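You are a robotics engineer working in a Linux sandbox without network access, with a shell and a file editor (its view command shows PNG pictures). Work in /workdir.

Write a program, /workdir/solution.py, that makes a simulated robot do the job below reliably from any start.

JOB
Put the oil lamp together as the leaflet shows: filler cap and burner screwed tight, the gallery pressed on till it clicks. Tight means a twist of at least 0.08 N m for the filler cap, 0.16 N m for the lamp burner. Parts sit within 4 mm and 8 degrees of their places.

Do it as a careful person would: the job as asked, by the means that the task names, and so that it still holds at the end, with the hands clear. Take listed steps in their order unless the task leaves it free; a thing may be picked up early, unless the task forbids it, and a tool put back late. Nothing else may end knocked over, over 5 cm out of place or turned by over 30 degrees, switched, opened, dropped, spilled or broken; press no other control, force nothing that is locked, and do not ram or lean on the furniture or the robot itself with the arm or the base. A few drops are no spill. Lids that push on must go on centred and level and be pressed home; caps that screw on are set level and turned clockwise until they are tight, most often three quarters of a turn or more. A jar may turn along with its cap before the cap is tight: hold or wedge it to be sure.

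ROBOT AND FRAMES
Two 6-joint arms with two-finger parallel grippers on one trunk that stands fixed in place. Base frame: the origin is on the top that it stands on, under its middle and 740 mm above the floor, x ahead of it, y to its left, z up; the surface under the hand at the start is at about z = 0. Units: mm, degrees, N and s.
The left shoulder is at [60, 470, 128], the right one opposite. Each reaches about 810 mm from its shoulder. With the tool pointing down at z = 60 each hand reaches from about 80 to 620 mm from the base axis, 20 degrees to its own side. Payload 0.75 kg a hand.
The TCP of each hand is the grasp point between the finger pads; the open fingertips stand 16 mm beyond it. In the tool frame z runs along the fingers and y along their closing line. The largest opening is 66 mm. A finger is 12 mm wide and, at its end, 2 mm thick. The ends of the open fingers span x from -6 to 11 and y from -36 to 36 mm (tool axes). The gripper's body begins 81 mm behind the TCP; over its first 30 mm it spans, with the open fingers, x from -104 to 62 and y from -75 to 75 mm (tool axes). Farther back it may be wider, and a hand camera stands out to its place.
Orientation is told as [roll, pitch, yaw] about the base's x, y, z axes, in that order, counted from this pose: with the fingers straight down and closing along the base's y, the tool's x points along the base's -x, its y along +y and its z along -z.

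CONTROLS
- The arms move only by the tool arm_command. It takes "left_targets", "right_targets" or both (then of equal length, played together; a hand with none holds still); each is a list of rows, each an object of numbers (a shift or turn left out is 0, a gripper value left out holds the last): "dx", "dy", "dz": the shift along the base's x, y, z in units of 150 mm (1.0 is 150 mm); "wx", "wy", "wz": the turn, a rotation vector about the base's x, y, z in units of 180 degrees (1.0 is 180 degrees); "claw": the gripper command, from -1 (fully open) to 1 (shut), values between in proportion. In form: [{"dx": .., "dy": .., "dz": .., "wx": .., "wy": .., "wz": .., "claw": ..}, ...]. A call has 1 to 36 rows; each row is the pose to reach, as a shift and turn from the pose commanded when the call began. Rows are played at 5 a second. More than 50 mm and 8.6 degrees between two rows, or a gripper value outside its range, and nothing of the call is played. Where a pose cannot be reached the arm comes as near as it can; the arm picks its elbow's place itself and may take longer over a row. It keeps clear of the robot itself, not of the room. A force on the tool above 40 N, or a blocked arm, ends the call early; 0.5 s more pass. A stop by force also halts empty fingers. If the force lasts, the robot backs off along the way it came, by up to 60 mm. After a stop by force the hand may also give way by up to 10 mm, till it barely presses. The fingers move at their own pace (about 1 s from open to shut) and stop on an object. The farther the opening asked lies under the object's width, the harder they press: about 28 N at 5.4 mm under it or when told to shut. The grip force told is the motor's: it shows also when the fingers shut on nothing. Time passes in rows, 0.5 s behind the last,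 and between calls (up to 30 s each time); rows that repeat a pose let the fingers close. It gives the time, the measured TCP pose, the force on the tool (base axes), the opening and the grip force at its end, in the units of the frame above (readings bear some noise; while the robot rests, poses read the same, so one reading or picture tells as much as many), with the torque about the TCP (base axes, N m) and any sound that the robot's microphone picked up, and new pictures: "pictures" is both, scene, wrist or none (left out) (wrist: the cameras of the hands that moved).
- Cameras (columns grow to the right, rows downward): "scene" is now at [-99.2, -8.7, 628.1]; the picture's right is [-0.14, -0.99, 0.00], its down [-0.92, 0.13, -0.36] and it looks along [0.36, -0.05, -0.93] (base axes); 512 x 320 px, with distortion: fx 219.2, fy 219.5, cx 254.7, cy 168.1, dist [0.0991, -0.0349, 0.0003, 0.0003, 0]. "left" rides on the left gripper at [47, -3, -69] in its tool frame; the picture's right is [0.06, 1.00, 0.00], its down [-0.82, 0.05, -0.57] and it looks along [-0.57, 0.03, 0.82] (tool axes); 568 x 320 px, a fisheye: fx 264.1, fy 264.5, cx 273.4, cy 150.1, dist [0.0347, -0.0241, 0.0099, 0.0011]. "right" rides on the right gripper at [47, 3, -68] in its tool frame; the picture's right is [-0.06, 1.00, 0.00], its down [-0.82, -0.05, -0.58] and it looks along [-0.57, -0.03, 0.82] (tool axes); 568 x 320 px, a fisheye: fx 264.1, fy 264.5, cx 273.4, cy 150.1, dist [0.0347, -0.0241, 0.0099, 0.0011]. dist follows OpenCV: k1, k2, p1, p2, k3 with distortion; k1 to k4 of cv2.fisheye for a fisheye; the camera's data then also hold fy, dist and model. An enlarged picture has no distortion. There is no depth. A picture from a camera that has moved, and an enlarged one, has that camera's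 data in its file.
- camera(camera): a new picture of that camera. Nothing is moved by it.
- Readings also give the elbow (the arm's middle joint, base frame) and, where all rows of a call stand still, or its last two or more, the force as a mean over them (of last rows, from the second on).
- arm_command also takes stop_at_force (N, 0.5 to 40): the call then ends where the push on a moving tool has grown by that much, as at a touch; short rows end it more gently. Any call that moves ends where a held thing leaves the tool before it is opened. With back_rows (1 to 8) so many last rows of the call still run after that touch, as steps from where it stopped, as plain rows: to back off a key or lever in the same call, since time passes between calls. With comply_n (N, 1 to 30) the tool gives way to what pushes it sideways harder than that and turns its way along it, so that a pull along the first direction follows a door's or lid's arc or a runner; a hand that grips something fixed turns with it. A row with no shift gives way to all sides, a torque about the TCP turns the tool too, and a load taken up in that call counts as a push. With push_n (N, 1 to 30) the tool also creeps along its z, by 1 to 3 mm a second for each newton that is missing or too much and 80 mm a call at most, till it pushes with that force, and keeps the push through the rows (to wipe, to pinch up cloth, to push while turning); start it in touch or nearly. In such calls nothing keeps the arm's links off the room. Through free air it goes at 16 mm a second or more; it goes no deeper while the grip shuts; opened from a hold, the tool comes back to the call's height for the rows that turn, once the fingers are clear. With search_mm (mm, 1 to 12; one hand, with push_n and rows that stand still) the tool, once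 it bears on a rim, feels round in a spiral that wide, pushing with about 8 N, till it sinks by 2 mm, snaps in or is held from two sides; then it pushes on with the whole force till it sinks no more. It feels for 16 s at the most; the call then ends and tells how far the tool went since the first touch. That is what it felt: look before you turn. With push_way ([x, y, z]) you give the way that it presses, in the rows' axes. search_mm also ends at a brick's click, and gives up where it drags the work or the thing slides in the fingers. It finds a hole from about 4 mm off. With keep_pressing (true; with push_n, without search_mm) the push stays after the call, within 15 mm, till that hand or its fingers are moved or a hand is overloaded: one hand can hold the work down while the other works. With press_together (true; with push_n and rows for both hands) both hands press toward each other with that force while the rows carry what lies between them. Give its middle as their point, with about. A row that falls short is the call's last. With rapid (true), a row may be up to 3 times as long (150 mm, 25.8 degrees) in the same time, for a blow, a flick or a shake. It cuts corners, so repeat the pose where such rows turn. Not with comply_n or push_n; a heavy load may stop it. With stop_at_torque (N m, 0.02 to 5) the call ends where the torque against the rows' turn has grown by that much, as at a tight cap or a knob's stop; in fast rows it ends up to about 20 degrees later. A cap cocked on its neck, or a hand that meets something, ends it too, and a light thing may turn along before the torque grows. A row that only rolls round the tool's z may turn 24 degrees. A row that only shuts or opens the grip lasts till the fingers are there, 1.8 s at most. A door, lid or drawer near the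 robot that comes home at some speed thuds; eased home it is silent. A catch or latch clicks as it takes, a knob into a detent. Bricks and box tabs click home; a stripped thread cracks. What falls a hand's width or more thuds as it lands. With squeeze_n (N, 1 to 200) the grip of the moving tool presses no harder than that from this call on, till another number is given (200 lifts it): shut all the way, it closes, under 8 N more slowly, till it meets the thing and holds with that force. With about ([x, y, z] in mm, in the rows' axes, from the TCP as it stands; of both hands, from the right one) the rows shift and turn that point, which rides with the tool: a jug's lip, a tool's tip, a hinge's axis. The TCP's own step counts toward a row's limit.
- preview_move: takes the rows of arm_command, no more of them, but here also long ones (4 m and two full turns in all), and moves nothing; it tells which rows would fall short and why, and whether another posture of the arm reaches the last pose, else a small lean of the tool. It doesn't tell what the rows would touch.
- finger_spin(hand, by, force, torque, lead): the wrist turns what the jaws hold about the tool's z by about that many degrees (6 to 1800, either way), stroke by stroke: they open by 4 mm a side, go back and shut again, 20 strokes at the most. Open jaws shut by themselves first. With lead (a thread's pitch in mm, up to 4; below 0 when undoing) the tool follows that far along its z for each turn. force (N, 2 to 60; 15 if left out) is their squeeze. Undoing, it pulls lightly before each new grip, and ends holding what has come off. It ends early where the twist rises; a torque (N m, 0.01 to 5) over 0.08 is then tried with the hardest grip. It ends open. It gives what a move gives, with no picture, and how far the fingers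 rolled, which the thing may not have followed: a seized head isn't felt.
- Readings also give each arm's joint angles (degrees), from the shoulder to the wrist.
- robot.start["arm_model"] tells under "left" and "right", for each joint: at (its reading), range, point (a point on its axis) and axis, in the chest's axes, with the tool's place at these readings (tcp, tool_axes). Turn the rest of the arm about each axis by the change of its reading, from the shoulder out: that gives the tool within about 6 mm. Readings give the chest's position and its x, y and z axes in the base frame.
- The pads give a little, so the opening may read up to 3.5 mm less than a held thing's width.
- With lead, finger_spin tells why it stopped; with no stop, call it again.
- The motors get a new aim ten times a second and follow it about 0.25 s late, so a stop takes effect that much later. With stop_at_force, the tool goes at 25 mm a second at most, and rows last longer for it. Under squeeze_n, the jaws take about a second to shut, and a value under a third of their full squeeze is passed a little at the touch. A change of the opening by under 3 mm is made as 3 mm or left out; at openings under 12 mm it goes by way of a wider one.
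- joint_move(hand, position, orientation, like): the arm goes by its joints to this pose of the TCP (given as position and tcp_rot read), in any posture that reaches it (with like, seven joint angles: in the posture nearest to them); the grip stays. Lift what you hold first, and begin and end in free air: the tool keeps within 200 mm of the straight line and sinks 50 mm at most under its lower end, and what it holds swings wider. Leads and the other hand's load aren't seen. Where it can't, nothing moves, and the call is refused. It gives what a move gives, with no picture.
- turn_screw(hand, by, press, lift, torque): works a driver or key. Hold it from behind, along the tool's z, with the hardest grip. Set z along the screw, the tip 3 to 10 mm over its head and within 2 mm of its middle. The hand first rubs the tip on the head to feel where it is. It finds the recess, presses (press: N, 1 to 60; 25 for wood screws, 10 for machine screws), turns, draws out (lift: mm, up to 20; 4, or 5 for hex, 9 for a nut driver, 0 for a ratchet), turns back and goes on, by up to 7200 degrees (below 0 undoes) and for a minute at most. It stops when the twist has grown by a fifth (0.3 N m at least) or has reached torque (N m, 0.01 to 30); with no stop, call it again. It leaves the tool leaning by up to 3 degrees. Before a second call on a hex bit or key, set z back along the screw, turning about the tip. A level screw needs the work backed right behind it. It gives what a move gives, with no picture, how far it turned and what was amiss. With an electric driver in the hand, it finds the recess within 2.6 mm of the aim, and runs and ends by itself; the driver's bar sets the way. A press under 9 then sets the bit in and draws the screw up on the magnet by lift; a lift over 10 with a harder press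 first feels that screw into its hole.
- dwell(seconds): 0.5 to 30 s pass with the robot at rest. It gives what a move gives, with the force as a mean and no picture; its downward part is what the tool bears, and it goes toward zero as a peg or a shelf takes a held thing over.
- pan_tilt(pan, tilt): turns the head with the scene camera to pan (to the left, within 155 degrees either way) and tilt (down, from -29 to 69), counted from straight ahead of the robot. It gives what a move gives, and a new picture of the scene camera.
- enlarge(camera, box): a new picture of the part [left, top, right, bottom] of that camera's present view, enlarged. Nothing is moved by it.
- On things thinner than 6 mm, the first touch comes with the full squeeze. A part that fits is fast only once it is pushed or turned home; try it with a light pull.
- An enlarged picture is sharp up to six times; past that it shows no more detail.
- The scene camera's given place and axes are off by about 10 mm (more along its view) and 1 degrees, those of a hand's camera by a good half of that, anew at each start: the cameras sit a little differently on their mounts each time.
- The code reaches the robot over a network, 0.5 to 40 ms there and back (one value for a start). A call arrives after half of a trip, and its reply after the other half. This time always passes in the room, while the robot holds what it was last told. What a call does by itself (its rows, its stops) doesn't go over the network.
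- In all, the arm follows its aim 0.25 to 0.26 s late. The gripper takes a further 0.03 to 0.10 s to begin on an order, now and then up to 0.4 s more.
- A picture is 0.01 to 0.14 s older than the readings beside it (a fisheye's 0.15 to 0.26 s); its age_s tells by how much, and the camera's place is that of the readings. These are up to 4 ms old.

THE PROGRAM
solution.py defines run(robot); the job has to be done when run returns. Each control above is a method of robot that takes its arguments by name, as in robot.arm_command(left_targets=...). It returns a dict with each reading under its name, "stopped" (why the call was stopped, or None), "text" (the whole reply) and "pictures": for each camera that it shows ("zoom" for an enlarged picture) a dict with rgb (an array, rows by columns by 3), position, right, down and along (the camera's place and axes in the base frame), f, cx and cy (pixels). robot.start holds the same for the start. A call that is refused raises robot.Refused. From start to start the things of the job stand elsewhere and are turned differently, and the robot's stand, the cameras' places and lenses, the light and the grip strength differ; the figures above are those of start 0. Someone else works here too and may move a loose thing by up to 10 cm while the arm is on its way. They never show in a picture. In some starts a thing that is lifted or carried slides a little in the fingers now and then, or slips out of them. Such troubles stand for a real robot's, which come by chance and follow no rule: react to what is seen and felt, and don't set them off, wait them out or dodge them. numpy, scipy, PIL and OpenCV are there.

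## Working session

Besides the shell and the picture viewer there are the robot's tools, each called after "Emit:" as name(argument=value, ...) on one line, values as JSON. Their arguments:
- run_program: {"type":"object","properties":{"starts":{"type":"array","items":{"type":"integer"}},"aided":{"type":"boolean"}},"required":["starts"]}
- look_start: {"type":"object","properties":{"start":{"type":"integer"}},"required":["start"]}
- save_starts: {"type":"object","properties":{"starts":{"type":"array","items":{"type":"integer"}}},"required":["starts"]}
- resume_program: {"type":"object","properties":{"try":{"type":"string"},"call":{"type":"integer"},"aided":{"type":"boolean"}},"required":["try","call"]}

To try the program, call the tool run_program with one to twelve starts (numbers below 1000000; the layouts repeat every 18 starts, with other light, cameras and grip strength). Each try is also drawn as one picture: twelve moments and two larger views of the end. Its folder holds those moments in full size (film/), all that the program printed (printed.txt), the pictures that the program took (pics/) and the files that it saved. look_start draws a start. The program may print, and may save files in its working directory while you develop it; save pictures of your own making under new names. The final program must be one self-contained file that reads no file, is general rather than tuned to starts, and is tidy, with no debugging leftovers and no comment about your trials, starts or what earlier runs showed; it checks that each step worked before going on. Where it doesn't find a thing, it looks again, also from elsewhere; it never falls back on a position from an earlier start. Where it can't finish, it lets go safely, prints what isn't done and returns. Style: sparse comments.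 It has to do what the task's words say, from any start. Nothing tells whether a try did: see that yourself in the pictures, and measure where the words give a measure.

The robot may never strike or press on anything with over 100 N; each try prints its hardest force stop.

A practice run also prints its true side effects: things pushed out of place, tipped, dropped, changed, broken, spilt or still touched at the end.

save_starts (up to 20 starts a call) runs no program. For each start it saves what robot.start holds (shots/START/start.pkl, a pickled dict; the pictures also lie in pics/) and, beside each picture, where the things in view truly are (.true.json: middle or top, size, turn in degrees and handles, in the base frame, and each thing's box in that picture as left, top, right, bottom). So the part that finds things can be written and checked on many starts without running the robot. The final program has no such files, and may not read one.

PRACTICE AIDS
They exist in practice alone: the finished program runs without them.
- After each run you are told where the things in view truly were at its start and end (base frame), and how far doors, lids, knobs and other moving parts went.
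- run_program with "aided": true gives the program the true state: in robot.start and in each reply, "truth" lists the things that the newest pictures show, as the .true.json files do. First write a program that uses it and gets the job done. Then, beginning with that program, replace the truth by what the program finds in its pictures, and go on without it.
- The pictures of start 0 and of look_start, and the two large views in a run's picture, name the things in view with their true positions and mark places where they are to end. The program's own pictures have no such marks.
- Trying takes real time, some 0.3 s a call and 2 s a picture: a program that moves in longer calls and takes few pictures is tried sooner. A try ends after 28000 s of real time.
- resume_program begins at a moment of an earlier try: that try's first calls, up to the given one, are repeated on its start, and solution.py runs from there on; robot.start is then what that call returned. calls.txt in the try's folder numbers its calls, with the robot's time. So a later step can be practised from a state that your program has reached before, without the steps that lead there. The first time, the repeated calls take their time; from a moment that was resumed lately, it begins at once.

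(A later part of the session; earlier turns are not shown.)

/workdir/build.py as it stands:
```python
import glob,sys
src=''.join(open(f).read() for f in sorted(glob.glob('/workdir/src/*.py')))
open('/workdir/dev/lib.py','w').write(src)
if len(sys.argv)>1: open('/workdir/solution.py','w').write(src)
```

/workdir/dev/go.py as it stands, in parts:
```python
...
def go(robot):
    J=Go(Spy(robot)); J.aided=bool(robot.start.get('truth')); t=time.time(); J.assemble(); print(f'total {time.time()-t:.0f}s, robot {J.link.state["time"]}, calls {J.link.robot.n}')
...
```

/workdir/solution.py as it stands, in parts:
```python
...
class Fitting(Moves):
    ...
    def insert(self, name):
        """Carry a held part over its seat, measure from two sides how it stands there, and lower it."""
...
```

Emit:
run_program(starts=[1009,1010,1011,1012,1013,1014,1015,1016,1017,1018,1019,1020])

```text
start 1009: the program ran to its end; ended at 1118 s after 844 calls; force stops 0; side effects: none; picture: runs/052_start1009/film.png
truly, at the start (base frame, mm): iron lamp stand middle [175.0, 60.0, 13.0], turned -88.0 degrees; brass lamp font middle [-26.0, 303.0, 30.0], turned 95.0 degrees; shade ring middle [196.0, 338.0, 6.0], turned -83.0 degrees; round wick middle [354.0, -52.0, 13.0], turned -55.0 degrees; flame spreader middle [202.0, -69.0, 16.0], turned 84.0 degrees; glass chimney middle [-159.0, -80.0, 75.0], turned 72.0 degrees; green lamp shade middle [227.0, -208.0, 44.0], turned 96.0 degrees; filler cap middle [49.0, 68.0, 8.0], turned -126.0 degrees; lamp burner middle [22.0, -105.0, 14.0], turned -152.0 degrees; chimney gallery middle [30.0, -291.0, 14.0], turned -161.0 degrees; drilled block middle [283.0, 180.0, 10.0], turned -90.0 degrees; oil lamp leaflet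 middle [456.0, 340.0, 133.0], turned -92.0 degrees
truly, at the end (base frame, mm): iron lamp stand middle [176.0, 58.0, 13.0], turned -88.0 degrees; brass lamp font middle [175.0, 59.0, 40.0], turned 68.0 degrees; shade ring middle [174.0, 59.0, 92.0], turned -165.0 degrees; round wick middle [175.0, 59.0, 119.0], turned -27.0 degrees; flame spreader middle [175.0, 60.0, 128.0], turned 125.0 degrees; glass chimney middle [174.0, 59.0, 184.0], turned 8.0 degrees; green lamp shade middle [175.0, 59.0, 133.0], turned 139.0 degrees; oil lamp leaflet middle [456.0, 340.0, 133.0], turned -92.0 degrees; drilled block middle [283.0, 180.0, 10.0], turned -90.0 degrees
The font is on.
The cap bore a twist of 0.15 N m.
The cap bore a twist of 0.16 N m.
The cap is on.
The burner bore a twist of 0.24 N m.
The burner bore a twist of 0.23 N m.
The burner is on.
The ring is on.
The wick is on.
The spreader is on.
The gallery is on.
The chimney is on.
The shade is on.
The lamp is put together.

start 1010: the program ran to its end; ended at 1068 s after 800 calls; force stops 0; side effects: none; picture: runs/052_start1010/film.png
truly, at the start (base frame, mm): iron lamp stand middle [166.0, 43.0, 13.0], turned -88.0 degrees; brass lamp font middle [68.0, 289.0, 30.0], turned 86.0 degrees; shade ring middle [238.0, 289.0, 6.0], turned -92.0 degrees; round wick middle [-133.0, 53.0, 13.0], turned -58.0 degrees; flame spreader middle [25.0, 124.0, 16.0], turned -21.0 degrees; glass chimney middle [328.0, 20.0, 75.0], turned -177.0 degrees; green lamp shade middle [275.0, -266.0, 44.0], turned 145.0 degrees; filler cap middle [150.0, -97.0, 8.0], turned 52.0 degrees; lamp burner middle [323.0, -67.0, 14.0], turned 148.0 degrees; chimney gallery middle [38.0, -137.0, 14.0],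 turned -170.0 degrees; oil lamp leaflet middle [460.0, 273.0, 133.0], turned -90.0 degrees; drilled block middle [283.0, 180.0, 10.0], turned -90.0 degrees
truly, at the end (base frame, mm): iron lamp stand middle [166.0, 43.0, 13.0], turned -88.0 degrees; brass lamp font middle [167.0, 44.0, 40.0], turned 45.0 degrees; shade ring middle [167.0, 43.0, 92.0], turned -76.0 degrees; flame spreader middle [168.0, 44.0, 128.0], turned 38.0 degrees; glass chimney middle [167.0, 44.0, 184.0], turned -165.0 degrees; green lamp shade middle [167.0, 44.0, 133.0], turned -155.0 degrees; lamp burner middle [167.0, 37.0, 96.0], turned 2.0 degrees; chimney gallery middle [167.0, 44.0, 110.0], turned -147.0 degrees; oil lamp leaflet middle [460.0, 273.0, 133.0], turned -90.0 degrees; drilled block middle [283.0, 180.0, 10.0], turned -90.0 degrees
The font is on.
The cap bore a twist of 0.18 N m.
The cap bore a twist of 0.16 N m.
The cap is on.
The burner bore a twist of 0.31 N m.
The burner bore a twist of 0.24 N m.
The burner is on.
The ring is on.
The wick is on.
The spreader is on.
The gallery is on.
The chimney is on.
The shade is on.
The lamp is put together.

start 1011: the program ran to its end; ended at 1015 s after 778 calls; force stops 0; side effects: none; picture: runs/052_start1011/film.png
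truly, at the start (base frame, mm): iron lamp stand middle [234.0, 68.0, 13.0], turned -10.0 degrees; brass lamp font middle [185.0, 272.0, 30.0], turned 152.0 degrees; shade ring middle [384.0, 269.0, 6.0], turned -98.0 degrees; round wick middle [462.0, -13.0, 13.0], turned 112.0 degrees; flame spreader middle [380.0, 152.0, 16.0], turned -176.0 degrees; glass chimney middle [531.0, -45.0, 75.0], turned -143.0 degrees; green lamp shade middle [485.0, -220.0, 44.0], turned 176.0 degrees; filler cap middle [279.0, -64.0, 8.0], turned 146.0 degrees; lamp burner middle [296.0, -360.0, 14.0], turned -66.0 degrees; chimney gallery middle [350.0, -182.0, 14.0], turned 56.0 degrees; drilled block middle [433.0, 130.0, 10.0], turned -90.0 degrees; oil lamp leaflet middle [593.0, 242.0, 133.0], turned -90.0 degrees
truly, at the end (base frame, mm): iron lamp stand middle [234.0, 67.0, 13.0], turned -10.0 degrees; brass lamp font middle [235.0, 68.0, 40.0], turned 120.0 degrees; shade ring middle [234.0, 68.0, 92.0], turned -106.0 degrees; round wick middle [235.0, 68.0, 119.0], turned 143.0 degrees; flame spreader middle [235.0, 68.0, 128.0], turned 153.0 degrees; glass chimney middle [234.0, 68.0, 184.0], turned -99.0 degrees; green lamp shade middle [234.0, 69.0, 133.0], turned -126.0 degrees; filler cap middle [210.0, 111.0, 62.0], turned 114.0 degrees; lamp burner middle [229.0, 72.0, 96.0], turned -125.0 degrees; chimney gallery middle [235.0, 68.0, 110.0], turned 113.0 degrees
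The font is on.
The cap bore a twist of 0.17 N m.
The cap bore a twist of 0.20 N m.
The cap is on.
The burner bore a twist of 0.29 N m.
The burner bore a twist of 0.27 N m.
The burner is on.
Trying again: stopped in row 8 (left hand): the held thing left the tool; the commanded pose is now the measured one.
The ring is on.
The wick is on.
The spreader is on.
The gallery is on.
The chimney is on.
The shade is on.
The lamp is put together.

start 1012: the program ran to its end; ended at 1025 s after 796 calls; force stops 0; side effects: none; picture: runs/052_start1012/film.png
truly, at the start (base frame, mm): iron lamp stand middle [315.0, -9.0, 13.0], turned -2.0 degrees; brass lamp font middle [190.0, 286.0, 30.0], turned -93.0 degrees; shade ring middle [390.0, 345.0, 6.0], turned -162.0 degrees; round wick middle [518.0, -97.0, 13.0], turned -116.0 degrees; flame spreader middle [437.0, 70.0, 16.0], turned 85.0 degrees; glass chimney middle [185.0, -99.0, 75.0], turned 0.0 degrees; green lamp shade middle [445.0, -316.0, 44.0], turned 104.0 degrees; filler cap middle [464.0, -74.0, 8.0], turned 97.0 degrees; lamp burner middle [292.0, -366.0, 14.0], turned -66.0 degrees; chimney gallery middle [62.0, -187.0, 14.0], turned 177.0 degrees; drilled block middle [433.0, 130.0, 10.0], turned -90.0 degrees; oil lamp leaflet middle [611.0, 270.0, 133.0], turned -90.0 degrees
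truly, at the end (base frame, mm): iron lamp stand middle [316.0, -10.0, 13.0], turned -3.0 degrees; brass lamp font middle [316.0, -10.0, 40.0], turned -115.0 degrees; shade ring middle [316.0, -10.0, 92.0], turned 147.0 degrees; flame spreader middle [316.0, -10.0, 128.0], turned 79.0 degrees; glass chimney middle [317.0, -10.0, 184.0], turned 25.0 degrees; green lamp shade middle [317.0, -10.0, 133.0], turned 160.0 degrees; filler cap middle [295.0, -55.0, 62.0], turned 161.0 degrees; lamp burner middle [317.0, -3.0, 96.0], turned 173.0 degrees
The font is on.
The cap bore a twist of 0.15 N m.
The cap bore a twist of 0.20 N m.
The cap is on.
The burner bore a twist of 0.25 N m.
The burner bore a twist of 0.24 N m.
The burner is on.
The ring is on.
The wick is on.
The spreader is on.
The gallery is on.
The chimney is on.
The shade is on.
The lamp is put together.

start 1013: the program ran to its end; ended at 1110 s after 808 calls; force stops 0; side effects: none; picture: runs/052_start1013/film.png
truly, at the start (base frame, mm): iron lamp stand middle [316.0, -46.0, 13.0], turned -89.0 degrees; brass lamp font middle [209.0, 153.0, 30.0], turned -19.0 degrees; shade ring middle [406.0, 272.0, 6.0], turned -10.0 degrees; round wick middle [441.0, -75.0, 13.0], turned -97.0 degrees; flame spreader middle [421.0, 104.0, 16.0], turned 43.0 degrees; glass chimney middle [218.0, -294.0, 75.0], turned 44.0 degrees; green lamp shade middle [490.0, -294.0, 44.0], turned 20.0 degrees; filler cap middle [463.0, 26.0, 8.0], turned 37.0 degrees; lamp burner middle [140.0, -124.0, 14.0], turned -91.0 degrees; chimney gallery middle [566.0, -143.0, 14.0], turned -123.0 degrees; drilled block middle [483.0, 80.0, 10.0], turned -90.0 degrees; oil lamp leaflet middle [641.0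, 299.0, 133.0], turned -89.0 degrees
truly, at the end (base frame, mm): iron lamp stand middle [318.0, -43.0, 13.0], turned -89.0 degrees; brass lamp font middle [318.0, -42.0, 40.0], turned -86.0 degrees; shade ring middle [318.0, -43.0, 92.0], turned 9.0 degrees; round wick middle [319.0, -42.0, 119.0], turned -93.0 degrees; flame spreader middle [319.0, -43.0, 128.0], turned -47.0 degrees; glass chimney middle [319.0, -42.0, 184.0], turned 94.0 degrees; green lamp shade middle [319.0, -42.0, 133.0], turned 73.0 degrees; filler cap middle [322.0, -92.0, 62.0], turned -47.0 degrees; lamp burner middle [319.0, -49.0, 96.0], turned 8.0 degrees
The font is on.
The cap bore a twist of 0.21 N m.
The cap bore a twist of 0.24 N m.
The cap is on.
The burner bore a twist of 0.27 N m.
The burner bore a twist of 0.30 N m.
The burner is on.
The ring is on.
The wick is on.
Trying again: things have been moved.
The spreader is on.
The gallery is on.
The chimney is on.
The shade is on.
The lamp is put together.

start 1014: the program ran to its end; ended at 1104 s after 884 calls; force stops 0; side effects: none; picture: runs/052_start1014/film.png
truly, at the start (base frame, mm): iron lamp stand middle [363.0, 50.0, 13.0], turned -90.0 degrees; brass lamp font middle [140.0, 133.0, 30.0], turned -160.0 degrees; shade ring middle [466.0, 326.0, 6.0], turned -101.0 degrees; round wick middle [490.0, 31.0, 13.0], turned 174.0 degrees; flame spreader middle [568.0, 39.0, 16.0], turned 11.0 degrees; glass chimney middle [268.0, -129.0, 75.0], turned -107.0 degrees; green lamp shade middle [482.0, -237.0, 44.0], turned -154.0 degrees; filler cap middle [404.0, -92.0, 8.0], turned 34.0 degrees; lamp burner middle [206.0, -40.0, 14.0], turned 17.0 degrees; chimney gallery middle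 [315.0, -284.0, 14.0], turned 172.0 degrees; drilled block middle [483.0, 180.0, 10.0], turned -90.0 degrees; oil lamp leaflet middle [652.0, 328.0, 133.0], turned -90.0 degrees
truly, at the end (base frame, mm): iron lamp stand middle [363.0, 49.0, 13.0], turned -90.0 degrees; brass lamp font middle [364.0, 50.0, 40.0], turned 118.0 degrees; shade ring middle [364.0, 49.0, 92.0], turned -164.0 degrees; round wick middle [364.0, 50.0, 119.0], turned 141.0 degrees; flame spreader middle [364.0, 50.0, 128.0], turned 9.0 degrees; glass chimney middle [363.0, 50.0, 184.0], turned -108.0 degrees; green lamp shade middle [365.0, 50.0, 133.0], turned -91.0 degrees; filler cap middle [340.0, 95.0, 62.0], turned 76.0 degrees; lamp burner middle [364.0, 43.0, 96.0], turned 6.0 degrees; chimney gallery middle [364.0, 50.0, 110.0], turned -128.0 degrees
The font is on.
The cap bore a twist of 0.15 N m.
The cap bore a twist of 0.30 N m.
The cap is on.
The burner bore a twist of 0.28 N m.
The burner bore a twist of 0.25 N m.
The burner is on.
The ring is on.
The wick is on.
The spreader is on.
The gallery is on.
The chimney is on.
The shade is on.
The lamp is put together.

start 1015: the program ran to its end; ended at 1032 s after 798 calls; force stops 0; side effects: none; picture: runs/052_start1015/film.png
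truly, at the start (base frame, mm): iron lamp stand middle [368.0, 53.0, 13.0], turned -91.0 degrees; brass lamp font middle [156.0, 111.0, 30.0], turned 78.0 degrees; shade ring middle [394.0, 367.0, 6.0], turned 173.0 degrees; round wick middle [251.0, -141.0, 13.0], turned 10.0 degrees; flame spreader middle [308.0, 174.0, 16.0], turned -96.0 degrees; glass chimney middle [486.0, -80.0, 75.0], turned 97.0 degrees; green lamp shade middle [412.0, -274.0, 44.0], turned -15.0 degrees; filler cap middle [316.0, -79.0, 8.0], turned 13.0 degrees; lamp burner middle [176.0, -105.0, 14.0], turned -83.0 degrees; chimney gallery middle [528.0, 22.0, 14.0], turned 38.0 degrees; drilled block middle [483.0, 180.0, 10.0], turned -90.0 degrees; oil lamp leaflet middle [662.0, 320.0, 133.0], turned -90.0 degrees
truly, at the end (base frame, mm): iron lamp stand middle [368.0, 52.0, 13.0], turned -91.0 degrees; brass lamp font middle [368.0, 51.0, 40.0], turned 111.0 degrees; shade ring middle [367.0, 51.0, 92.0], turned 93.0 degrees; round wick middle [368.0, 50.0, 119.0], turned 14.0 degrees; flame spreader middle [367.0, 50.0, 128.0], turned -63.0 degrees; glass chimney middle [367.0, 51.0, 184.0], turned 100.0 degrees; green lamp shade middle [368.0, 51.0, 133.0], turned 47.0 degrees; filler cap middle [350.0, 97.0, 62.0], turned 34.0 degrees; lamp burner middle [366.0, 44.0, 96.0], turned -14.0 degrees
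The font is on.
The cap bore a twist of 0.19 N m.
The cap bore a twist of 0.17 N m.
The cap is on.
The burner bore a twist of 0.32 N m.
The burner bore a twist of 0.24 N m.
The burner is on.
The ring is on.
The wick is on.
The spreader is on.
The gallery is on.
The chimney is on.
The shade is on.
The lamp is put together.

start 1016: the program ran to its end; ended at 1009 s after 768 calls; force stops 0; side effects: none; picture: runs/052_start1016/film.png
truly, at the start (base frame, mm): iron lamp stand middle [282.0, 84.0, 13.0], turned -104.0 degrees; brass lamp font middle [229.0, 334.0, 30.0], turned -58.0 degrees; shade ring middle [413.0, 348.0, 6.0], turned -94.0 degrees; round wick middle [274.0, -322.0, 13.0], turned -137.0 degrees; flame spreader middle [300.0, -112.0, 16.0], turned -65.0 degrees; glass chimney middle [422.0, -28.0, 75.0], turned 95.0 degrees; green lamp shade middle [514.0, -144.0, 44.0], turned 80.0 degrees; filler cap middle [446.0, 33.0, 8.0], turned -125.0 degrees; lamp burner middle [392.0, -114.0, 14.0], turned 56.0 degrees; chimney gallery middle [169.0, -150.0, 14.0], turned -39.0 degrees; drilled block middle [433.0, 180.0, 10.0], turned -90.0 degrees; oil lamp leaflet middle [599.0, 248.0, 133.0], turned -89.0 degrees
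truly, at the end (base frame, mm): iron lamp stand middle [282.0, 83.0, 13.0], turned -103.0 degrees; brass lamp font middle [283.0, 82.0, 40.0], turned -139.0 degrees; shade ring middle [282.0, 82.0, 92.0], turned -169.0 degrees; round wick middle [283.0, 83.0, 119.0], turned -53.0 degrees; flame spreader middle [284.0, 82.0, 128.0], turned -87.0 degrees; glass chimney middle [284.0, 82.0, 184.0], turned 73.0 degrees; green lamp shade middle [283.0, 83.0, 133.0], turned 139.0 degrees; filler cap middle [245.0, 49.0, 62.0], turned 172.0 degrees; lamp burner middle [277.0, 86.0, 96.0], turned -121.0 degrees; chimney gallery middle [283.0, 82.0, 110.0], turned 13.0 degrees; drilled block middle [433.0, 180.0, 10.0], turned -90.0 degrees
The font is on.
The cap bore a twist of 0.22 N m.
The cap bore a twist of 0.17 N m.
The cap is on.
Trying again: the fingers missed the burner.
The burner bore a twist of 0.26 N m.
The burner bore a twist of 0.25 N m.
The burner is on.
The ring is on.
The wick is on.
The spreader is on.
The gallery is on.
The chimney is on.
The shade is on.
The lamp is put together.

start 1017: the program ran to its end; ended at 1161 s after 924 calls; force stops 0; side effects: none; picture: runs/052_start1017/film.png
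truly, at the start (base frame, mm): iron lamp stand middle [456.0, 51.0, 13.0], turned -98.0 degrees; brass lamp font middle [299.0, 259.0, 30.0], turned -83.0 degrees; shade ring middle [466.0, 321.0, 6.0], turned -11.0 degrees; round wick middle [225.0, -222.0, 13.0], turned -151.0 degrees; flame spreader middle [312.0, 113.0, 16.0], turned 122.0 degrees; glass chimney middle [422.0, -143.0, 75.0], turned 9.0 degrees; green lamp shade middle [452.0, -273.0, 44.0], turned 106.0 degrees; filler cap middle [215.0, 70.0, 8.0], turned 150.0 degrees; lamp burner middle [338.0, -82.0, 14.0], turned 50.0 degrees; chimney gallery middle [290.0, 10.0, 14.0], turned 142.0 degrees; drilled block middle [483.0, 180.0, 10.0], turned -90.0 degrees; oil lamp leaflet middle [662.0, 320.0, 133.0], turned -90.0 degrees
truly, at the end (base frame, mm): iron lamp stand middle [425.0, 70.0, 13.0], turned -95.0 degrees; brass lamp font middle [425.0, 70.0, 40.0], turned 123.0 degrees; shade ring middle [425.0, 69.0, 92.0], turned -20.0 degrees; round wick middle [424.0, 70.0, 119.0], turned -131.0 degrees; flame spreader middle [424.0, 69.0, 128.0], turned 99.0 degrees; glass chimney middle [425.0, 69.0, 184.0], turned 1.0 degrees; green lamp shade middle [426.0, 67.0, 133.0], turned 100.0 degrees; filler cap middle [397.0, 111.0, 62.0], turned -162.0 degrees; lamp burner middle [419.0, 73.0, 96.0], turned -121.0 degrees; chimney gallery middle [425.0, 70.0, 110.0], turned 149.0 degrees
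The font is on.
The cap bore a twist of 0.29 N m.
The cap bore a twist of 0.28 N m.
The cap is on.
The burner bore a twist of 0.25 N m.
The burner bore a twist of 0.27 N m.
The burner is on.
The ring is on.
The wick is on.
The spreader is on.
The gallery is on.
Trying again: the chimney sits 3 mm aside, -4 mm high and 5 degrees askew.
The chimney is on.
The shade is on.
The lamp is put together.

start 1018: the program ran to its end; ended at 1068 s after 846 calls; force stops 0; side effects: none; picture: runs/052_start1018/film.png
truly, at the start (base frame, mm): iron lamp stand middle [313.0, 0.0, 13.0], turned -90.0 degrees; brass lamp font middle [102.0, 207.0, 30.0], turned 179.0 degrees; shade ring middle [270.0, 253.0, 6.0], turned 12.0 degrees; round wick middle [172.0, 66.0, 13.0], turned 39.0 degrees; flame spreader middle [430.0, -63.0, 16.0], turned 136.0 degrees; glass chimney middle [512.0, -79.0, 75.0], turned 130.0 degrees; green lamp shade middle [358.0, -221.0, 44.0], turned 89.0 degrees; filler cap middle [188.0, -2.0, 8.0], turned 23.0 degrees; lamp burner middle [131.0, -242.0, 14.0], turned -101.0 degrees; chimney gallery middle [139.0, -81.0, 14.0], turned 13.0 degrees; drilled block middle [433.0, 130.0, 10.0], turned -90.0 degrees; oil lamp leaflet middle [583.0, 286.0, 133.0], turned -88.0 degrees
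truly, at the end (base frame, mm): iron lamp stand middle [314.0, 1.0, 13.0], turned -90.0 degrees; brass lamp font middle [315.0, 1.0, 40.0], turned 107.0 degrees; shade ring middle [315.0, 0.0, 92.0], turned -21.0 degrees; round wick middle [316.0, 1.0, 119.0], turned 31.0 degrees; flame spreader middle [315.0, 1.0, 128.0], turned 145.0 degrees; glass chimney middle [315.0, 1.0, 184.0], turned 153.0 degrees; green lamp shade middle [315.0, 1.0, 133.0], turned 86.0 degrees; filler cap middle [300.0, 49.0, 62.0], turned 27.0 degrees; lamp burner middle [319.0, -5.0, 96.0], turned 35.0 degrees; chimney gallery middle [315.0, 1.0, 110.0], turned 35.0 degrees
The font is on.
The cap bore a twist of 0.11 N m.
The cap bore a twist of 0.20 N m.
The cap bore a twist of 0.17 N m.
The cap is on.
The burner bore a twist of 0.28 N m.
The burner bore a twist of 0.23 N m.
The burner is on.
Trying again: stopped in row 6 (left hand): the held thing left the tool; the commanded pose is now the measured one.
The ring is on.
The wick is on.
The spreader is on.
The gallery is on.
The chimney is on.
The shade is on.
The lamp is put together.

start 1019: the program ran to its end; ended at 990 s after 759 calls; force stops 0; side effects: none; picture: runs/052_start1019/film.png
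truly, at the start (base frame, mm): iron lamp stand middle [374.0, -63.0, 13.0], turned -89.0 degrees; brass lamp font middle [301.0, 133.0, 30.0], turned -86.0 degrees; shade ring middle [460.0, 227.0, 6.0], turned -81.0 degrees; round wick middle [462.0, -214.0, 13.0], turned 17.0 degrees; flame spreader middle [188.0, -85.0, 16.0], turned -172.0 degrees; glass chimney middle [579.0, -85.0, 75.0], turned 8.0 degrees; green lamp shade middle [402.0, -330.0, 44.0], turned 62.0 degrees; filler cap middle [233.0, 22.0, 8.0], turned -135.0 degrees; lamp burner middle [73.0, -149.0, 14.0], turned -72.0 degrees; chimney gallery middle [233.0, -227.0, 14.0], turned 165.0 degrees; drilled block middle [483.0, 80.0, 10.0], turned -90.0 degrees; oil lamp leaflet middle [656.0, 194.0, 133.0], turned -93.0 degrees
truly, at the end (base frame, mm): iron lamp stand middle [385.0, -56.0, 13.0], turned -84.0 degrees; brass lamp font middle [386.0, -55.0, 40.0], turned -116.0 degrees; shade ring middle [387.0, -55.0, 92.0], turned -134.0 degrees; flame spreader middle [386.0, -55.0, 128.0], turned -160.0 degrees; glass chimney middle [387.0, -55.0, 184.0], turned 4.0 degrees; green lamp shade middle [387.0, -55.0, 133.0], turned 109.0 degrees; filler cap middle [364.0, -100.0, 62.0], turned -161.0 degrees; chimney gallery middle [386.0, -55.0, 110.0], turned 115.0 degrees
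The font is on.
The cap bore a twist of 0.13 N m.
The cap bore a twist of 0.19 N m.
The cap is on.
The burner bore a twist of 0.24 N m.
The burner bore a twist of 0.24 N m.
The burner is on.
The ring is on.
The wick is on.
The spreader is on.
The gallery is on.
The chimney is on.
The shade is on.
The lamp is put together.

start 1020: the program ran to its end; ended at 1074 s after 836 calls; force stops 0; side effects: none; picture: runs/052_start1020/film.png
truly, at the start (base frame, mm): iron lamp stand middle [339.0, -66.0, 13.0], turned -87.0 degrees; brass lamp font middle [252.0, 219.0, 30.0], turned 79.0 degrees; shade ring middle [428.0, 209.0, 6.0], turned -83.0 degrees; round wick middle [170.0, -211.0, 13.0], turned -173.0 degrees; flame spreader middle [127.0, 2.0, 16.0], turned -82.0 degrees; glass chimney middle [388.0, -389.0, 75.0], turned -26.0 degrees; green lamp shade middle [603.0, -218.0, 44.0], turned 160.0 degrees; filler cap middle [349.0, -281.0, 8.0], turned -102.0 degrees; lamp burner middle [508.0, -53.0, 14.0], turned 73.0 degrees; chimney gallery middle [211.0, -295.0, 14.0], turned 140.0 degrees; drilled block middle [483.0, 80.0, 10.0], turned -90.0 degrees; oil lamp leaflet middle [659.0, 172.0, 133.0], turned -91.0 degrees
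truly, at the end (base frame, mm): iron lamp stand middle [342.0, -64.0, 13.0], turned -89.0 degrees; brass lamp font middle [343.0, -63.0, 40.0], turned 172.0 degrees; shade ring middle [343.0, -64.0, 92.0], turned -95.0 degrees; round wick middle [344.0, -63.0, 119.0], turned 138.0 degrees; flame spreader middle [344.0, -63.0, 128.0], turned -130.0 degrees; glass chimney middle [343.0, -63.0, 184.0], turned 45.0 degrees; green lamp shade middle [343.0, -62.0, 133.0], turned -160.0 degrees; filler cap middle [293.0, -56.0, 62.0], turned -80.0 degrees; lamp burner middle [350.0, -62.0, 96.0], turned 100.0 degrees; chimney gallery middle [343.0, -63.0, 110.0], turned -130.0 degrees
The font is on.
The cap bore a twist of 0.17 N m.
The cap bore a twist of 0.22 N m.
The cap is on.
The burner bore a twist of 0.26 N m.
The burner bore a twist of 0.27 N m.
The burner is on.
The ring is on.
The wick is on.
The spreader is on.
The gallery is on.
The chimney is on.
The shade is on.
The lamp is put together.
```

```bash
cd /workdir
ls runs/052_start1019 | head; ls runs/052_start1019/pics | wc -l; head -c 1500 runs/052_start1019/calls.txt; cat src/65_find.py
```

```text
calls.txt
film
film.png
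pics
printed.txt
solution.py
294
1 2.1 s arm_command
2 5.3 s arm_command
3 6.5 s pan_tilt
4 6.5 s enlarge
5 6.5 s enlarge
6 6.6 s enlarge
7 6.6 s enlarge
8 6.7 s enlarge
9 6.7 s enlarge
10 10.7 s enlarge
11 15.0 s arm_command
12 15.0 s enlarge
13 18.1 s arm_command
14 18.1 s enlarge
15 23.6 s arm_command
16 23.6 s enlarge
17 27.0 s arm_command
18 27.0 s enlarge
19 31.6 s arm_command
20 31.6 s enlarge
21 35.7 s arm_command
22 35.7 s enlarge
23 40.1 s arm_command
24 40.2 s enlarge
25 44.9 s arm_command
26 44.9 s enlarge
27 49.1 s arm_command
28 49.2 s enlarge
29 54.3 s arm_command
30 54.3 s enlarge
31 59.1 s arm_command
32 59.2 s enlarge
33 59.5 s enlarge
34 59.5 s enlarge
35 59.6 s enlarge
36 64.4 s arm_command
37 68.2 s arm_command
38 68.2 s enlarge
39 68.2 s enlarge
40 71.3 s arm_command
41 71.4 s enlarge
42 72.4 s arm_command
43 73.2 s arm_command
44 73.9 s arm_command
45 74.6 s arm_command
46 75.3 s arm_command
47 76.1 s arm_command
48 76.8 s arm_command
49 77.5 s arm_command
50 78.2 s arm_command
51 79.2 s arm_command
52 81.3 s arm_command
53 84.9 s arm_command
54 85.0 s enlarge
55 93.0 s arm_command
56 94.1 s arm_command
57 96.0 s arm_command
58 96.1 s enlarge
59 96.3 s enlarge
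60 97.2 s arm_command
61 98.0 s arm_command
62 98.7 s arm_command
63 99.4 s arm_command
64 100.1 s arm_command
65 100.8 s arm_command
66 101.6 s arm_command
67 102.3 s arm_command
68 103.0 s arm_command
69 103.7 s arm_command
70 104.5 s arm_command
71 105.2 s arm_command
72 105.2 s enlarge
73 105.6 s enlarge
74 106.8 s arm_comman

# ---------------------------------------------------------------- knowing the table

UNSEEN = {"parts": (Pose((300, 0, 80)), np.array([600, 420, 80])),
          "behind": (Pose((650, 200, 130)), np.array([150, 300, 135]))}
MAST_FOOT = Pose((0, 0, 20)), np.array([40, 40, 25])
LEAFLET_LEAN, LEAFLET_HEIGHT, WALL_BEHIND = 27.0, 297.0, 198.0

# Where a hand goes to search: first behind the mast and under the arms, where the head cannot see.
LOOKOUTS = [np.array([x, side * y, 0.0]) for x, y in ((-100, 110), (280, 420), (150, 170), (400, 170))
            for side in (1, -1)]

# The search's score for a part that is really there; glass and bright steel show few edges.
FAIR_SCORE = {name: 0.9 for name in SHAPES} | {"cap": 1.1, "chimney": 0.62, "spreader": 0.55}


class Finding(Hands):
    def __init__(self, robot):
        super().__init__(robot)
        self.landmarks = {}
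        self.sheer = {name: 0.6 if STUFF[name] == "pale" else 0.25 for name in SHAPES}

    @property
    def missing(self):
        return [name for name in SHAPES if name not in self.belief.value]

    def span(self, hand, point):
        return norm((point - self.belief.value[hand + " base"].p)[:2])

    def landmark(self, name, height):
        given, rays = self.landmarks[name]
        return on_level(self.belief.eye("scene", given), rays, height)

    def furnish(self):
        """Place block, leaflet and wall from where the head saw them."""
        furniture = self.room.furniture = {}
        if "block" in self.landmarks:
            furniture["block"] = Pose(self.landmark("block", 10)), np.array([24, 24, 11])
        if "leaflet" in self.landmarks:
            foot = self.landmark("leaflet", 0)
            slope, x = np.polyfit(foot[:, 1], foot[:, 0], 1)
            left, right = foot[:, 1].max(), foot[:, 1].min()
            frame = Pose((x + slope * (left + right) / 2, (left + right) / 2, 0), about(2, -np.degrees(slope)))
            half = np.array([60, (left - right) / 2 + 8, LEAFLET_HEIGHT / 2 + 10])
            furniture["leaflet"] = frame @ Pose(R=about(1, LEAFLET_LEAN)) @ Pose(half * [1, 0, 1] - [3, 0, 15]), half
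            furniture["wall"] = Pose(frame.p + X * (WALL_BEHIND + 500)), np.array([500, 2000, 2000])

    def overview(self, pan):
        self.turn_head(pan, 69)
        view = stitch([self.picture("scene", (u, v), 0.39) for u in (-0.37, 0.37) for v in (-0.5, -0.05, 0.4)])
        if pan:
            self.turn_head(0, 69)
        return view

    def scan(self, view):
        """A picture's maps, with the leaflet, the wall and the known parts taken out."""
        B = self.belief
        self.pose("left")
        scan = Scan(view, B.eye(view.camera, view.given))
        if view.camera == "scene":
            foot = scan.leaflet()
            if foot is not None:
                self.landmarks.setdefault("leaflet", (view.given, view.rays(foot)))
        self.furnish()
        ground = scan.ground(np.dstack(np.meshgrid(*(np.arange(4, n, 8) for n in view.size))))
        sight = ground + (scan.eye.p - ground) * np.linspace(0.005, 1, 30)[:, None, None, None] ** 1.5
        for box in [MAST_FOOT] + [box for name, box in self.room.furniture.items() if name != "block"]:
            blocked = (box_distance(box, sight) < 0).any(0)
            scan.hidden |= cv2.resize(blocked.astype(np.uint8), tuple(view.size)) > 0
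        scan.blank(scan.hidden)
        for name in B.parts:
            if (scan.eye.inv @ B.pose(name).p)[2] > HEIGHT[name]:
                scan.explain(name, B.pose(name))
        return scan

    def identify(self, view):
        """Find the missing parts in a picture; the large ones first, as they set the camera right."""
        B, scan = self.belief, self.scan(view)
        large = [name for name in self.missing if name in ("stand", "shade")]
        for names in (large, [name for name in self.missing if name not in large] + ["block"]):
            found = scan.find(names)
            block = found.pop("block", None)
            if block and block.score > 1.3 and view.camera == "scene":
                self.landmarks.setdefault("block", (view.given, view.rays(scan.pixels(block.pose @ (Z * 10)))))
            for name, find in found.items():
                B.spot(view, name, find.pose)
            shares = self.observe(view) if found else {}
            for name in found:
                if shares.get(name, 0) < (0.48 if name == "chimney" else 0.6):
                    B.forget(name)
            scan.eye = B.eye(view.camera, view.given)
        self.furnish()

    def hand_view(self, point, distance, half, liking):
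        """A picture of a point, by the nearer hand if it can."""
        for hand in sorted(SIDES, key=lambda hand: self.span(hand, point)):
            self.park(OTHER[hand])
            if self.viewpoint(hand, point, distance, lambda s: np.where(s[:, 2] < -0.62, liking(s), -99)):
                return self.picture_of(hand, [point], half)
        return None

    def look_round(self, near):
        """Pictures to search, from ever farther afield; glass shows best at a slant."""
        def from_above(points):
            steepness = 0.75 if "chimney" in self.missing else 1
            return filter(None, (self.hand_view(point, 340, 200, lambda s: -3 * np.abs(s[:, 2] + steepness))
                                 for point in points))

        def about_each(points, radius):
            return [point + radius * heading(a) for point in points for a in (60, 180, 300)]

        if near:
            self.park_both()
            yield self.overview(0)
        yield from from_above(about_each(near, 100) + LOOKOUTS)
        for pan in (0, 60, -60):
            self.park_both()
            yield self.overview(pan)
        glimpsed = [self.belief.last_seen[name] for name in self.missing if name in self.belief.last_seen]
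        yield from from_above(about_each(glimpsed, 70))

    def locate(self):
        """Find the parts that the head has not seen standing."""
        for view in self.look_round([]) if self.missing else ():
            self.identify(view)
            if not self.missing:
                return
        for name in self.missing:
            self.retrieve(name)

    def adopt(self, name, pose):
        """Take up a pose that was searched for; one near a pose of rest on the table is made that."""
        middle, shift, turn = Z * HEIGHT[name] / 2, 2.0, 3.0
        for rest in rests(name):
            if abs(angle(rest.axis, Z) - angle(pose.axis, Z)) < 7 and abs((rest @ middle - pose @ middle)[2]) < 3.5:
                rest = rest.turned(about(2, bearing(pose.axis)), 0)
                pose = rest.shifted((pose @ middle - rest @ middle) * [1, 1, 0])
                shift, turn = (0.01, 0.01) if abs(rest.axis[2]) > 0.99 else (1.0, 1.0)
        self.belief.put(name, pose, spread(pose, pose @ middle, [2, 2, shift], [turn, turn, 4]))

    def examine(self, name, point, span):
        """Look at a place from several sides. Returns whether the part was made out there."""
        search, sights = Search(name, self.room), []

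        def liking(sight):
            hidden = self.room.distance(point - sight[:, None] * np.linspace(30, 200, 9)[:, None]).min(1) < 8
            novelty = np.min([np.linalg.norm(sight - other, axis=1) for other in sights or [0 * Z]], 0)
            return 2 * novelty.clip(0, 0.3 + 0.3 * len(sights)) - sight[:, 2] * (1 if sights else 3) - 1.5 * hidden

        while len(sights) < 4:
            view = self.hand_view(point, 200 + search.size, max(100, span + search.size), liking)
            if view is None:
                break
            sights.append(unit(point - self.eye(view.camera).p))
            self.observe(view)
            search.add(self.scan(view))
            if len(sights) > 1:
                score, pose = search.best(point, span)
                if score < 0.5 * FAIR_SCORE[name] and len(sights) > 2:
                    break
                self.adopt(name, pose)
                if score / FAIR_SCORE[name] + self.look(view.camera, name, border=25).get(name, 0) > 1.55:
                    return True
                del self.belief.value[name]
        return False

    def leads(self, name):
        """Places where a lost part may be, and how far round them: patches of its colour, the lamp, its last place."""
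        B, near = self.belief, 30 + np.hypot(RADIUS[name], HEIGHT[name] / 2)
        last = [B.last_seen[name]] if name in B.last_seen else []
        lamp = [self.pose("stand").p for p in last if "stand" in B.value and norm(self.pose("stand").p - p) < 280]
        for count, view in enumerate(self.look_round(lamp + last)):
            scan = self.scan(view)
            spots = scan.ground(scan.seeds(name), min(RADIUS[name], HEIGHT[name] / 2))
            spots = [spot for spot in spots if body_distance(spot) > 0 and abs(spot[1]) < 520]
            yield from ((spot, near) for spot in spots[:1])
            if count == 0:
                yield from ((point + Z * (50 + 50 * B.on_lamp("burner")), near + 60) for point in lamp)
                yield from ((point + Z * 20, near + 60) for point in last)
            yield from ((spot, near) for spot in spots[1:3])

    def retrieve(self, name):
        """Find a part that may have fallen or been knocked over."""
        tried = []
        for point, span in self.leads(name):
            if all(norm((point - before)[:2]) > 30 or abs(span - reach) > 1 for before, reach in tried):
                if self.examine(name, point, span):
                    return
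                tried.append((point, span))
                if len(tried) == 14:
                    break
        raise Trouble(f"cannot find the {name}")

    def find_anew(self, name):
        self.belief.forget(name)
        self.retrieve(name)

    def follow_lamp(self):
        """Find the half-built lamp again after it has been moved."""
        B = self.belief
        B.doubt("stand", [45, 45, 0, 0, 0, 0])
        view = self.picture_of("scene", [self.pose("stand").p], 190)
        if max(self.observe(view, [name for name in B.parts if B.on_lamp(name)]).values(), default=0) < 0.5:
            raise Trouble("cannot see the lamp")

    def refresh(self):
        """Check from the head that the loose things are still in place, and find those that are not."""
        B = self.belief
        poses = {name: self.pose(name) for name in B.parts if B.parent[name] is None}
        view = self.picture_of("scene", [pose @ (Z * z) for pose in poses.values() for z in (0, 60)], 90)
        scan = Scan(view, self.eye("scene"))
        bare = {name: scan.bare_share(name, pose) for name, pose in poses.items()}
        moved = [name for name in poses if bare[name] > self.sheer[name]
                 and (name != "chimney" or self.look("scene", name).get(name, 1) < 0.5)]
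        for name in moved:
            if name == "stand" and B.on_lamp("font"):
                self.follow_lamp()
            else:
                B.forget(name)
                self.identify(self.picture_of("scene", [poses[name].p + Z * 30], 150))
                if name in self.missing:
                    self.retrieve(name)
            if norm(self.pose(name).p - poses[name].p) < 8:
                self.sheer[name] = bare[name] + 0.15
        if "block" in self.landmarks and scan.bare_share("block", Pose(self.landmark("block", 10) - 10 * Z)) > 0.5:
            del self.landmarks["block"]
            self.identify(self.overview(0))
        return bool(moved)

    def mark(self, name):
        """Learn how the font's filler or the ring's spokes are turned."""
        B = self.belief
        for camera in ("scene", *SIDES):
            if name in B.marked:
                return
            if camera in SIDES:
                self.park(OTHER[camera])
                if not self.viewpoint(camera, self.pose(name) @ (Z * HEIGHT[name]), 220, lambda s: -s[:, 2]):
                    continue
            view = self.picture_of(camera, self.pose(name) @ part_balls(name)[:, :3], 20)
            if self.observe(view).get(name, 0) > 0.5:
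                B.find_mark(view, name)
        if name not in B.marked:
            raise Trouble(f"cannot see how the {name} is turned")
```

View /workdir/runs/052_start1019/film.png

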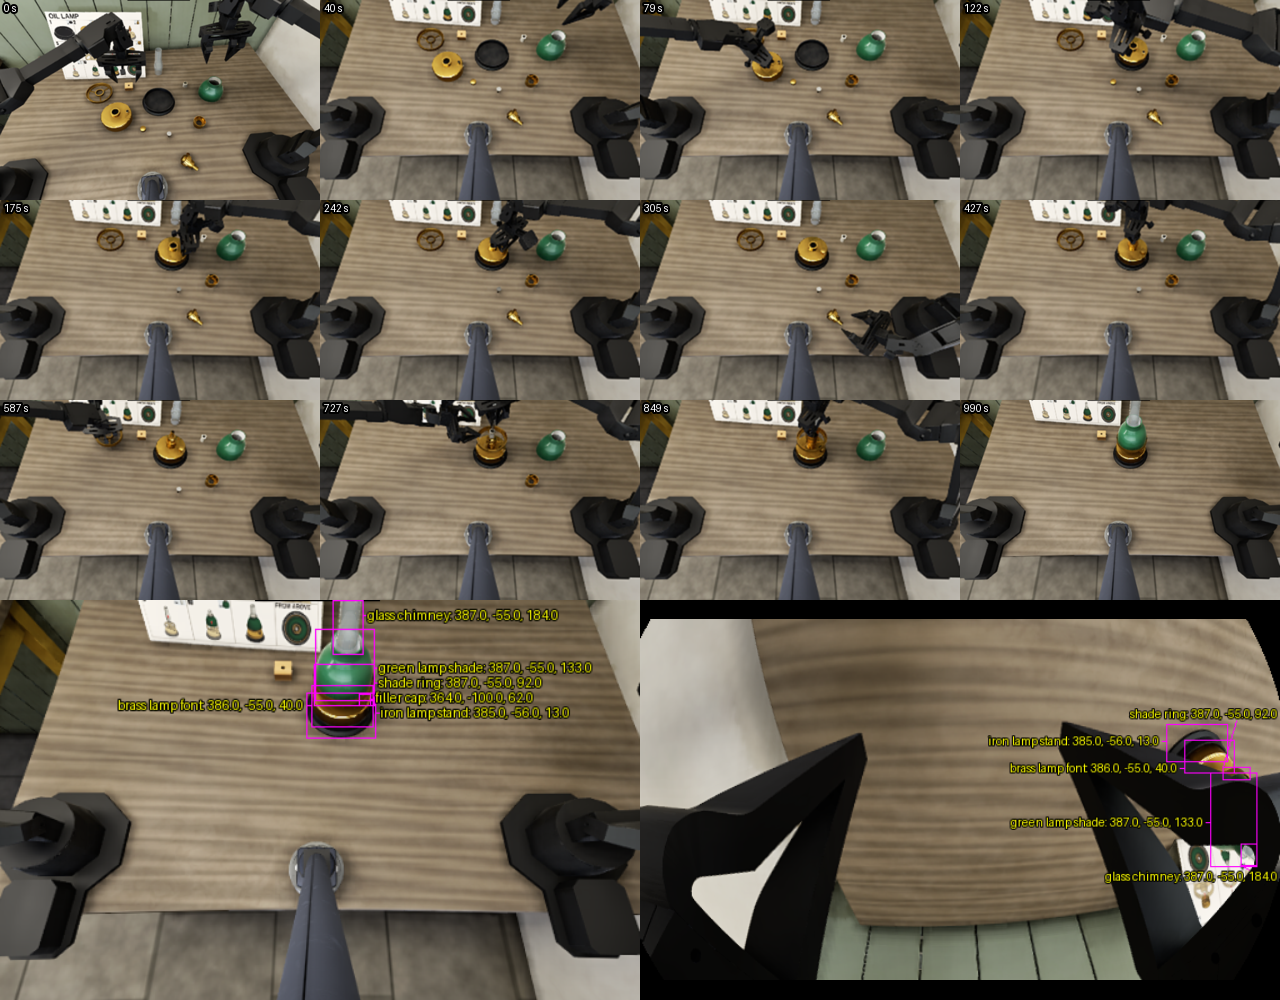

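```bash
cd /workdir && cat > keep/wrapper.py <<'E'
import sys; sys.path.insert(0,'/workdir/dev')
from go import *
def run(robot): go(robot)
E
cp keep/wrapper.py solution.py; grep -l "crack" runs/*/calls.log | wc -l; cat runs/05[01]*/calls.log | grep -o "heard: [a-z, ]*" | sort | uniq -c; python3 -c "print([s%18 for s in (1016,1017,1019,2011,2012,2013,2014,2015,2016,2029,2031,2033)])"
```

```text
0
      1 heard: pop
     24 heard: snap
      1 heard: thud
[8, 9, 11, 13, 14, 15, 16, 17, 0, 13, 15, 17]
```

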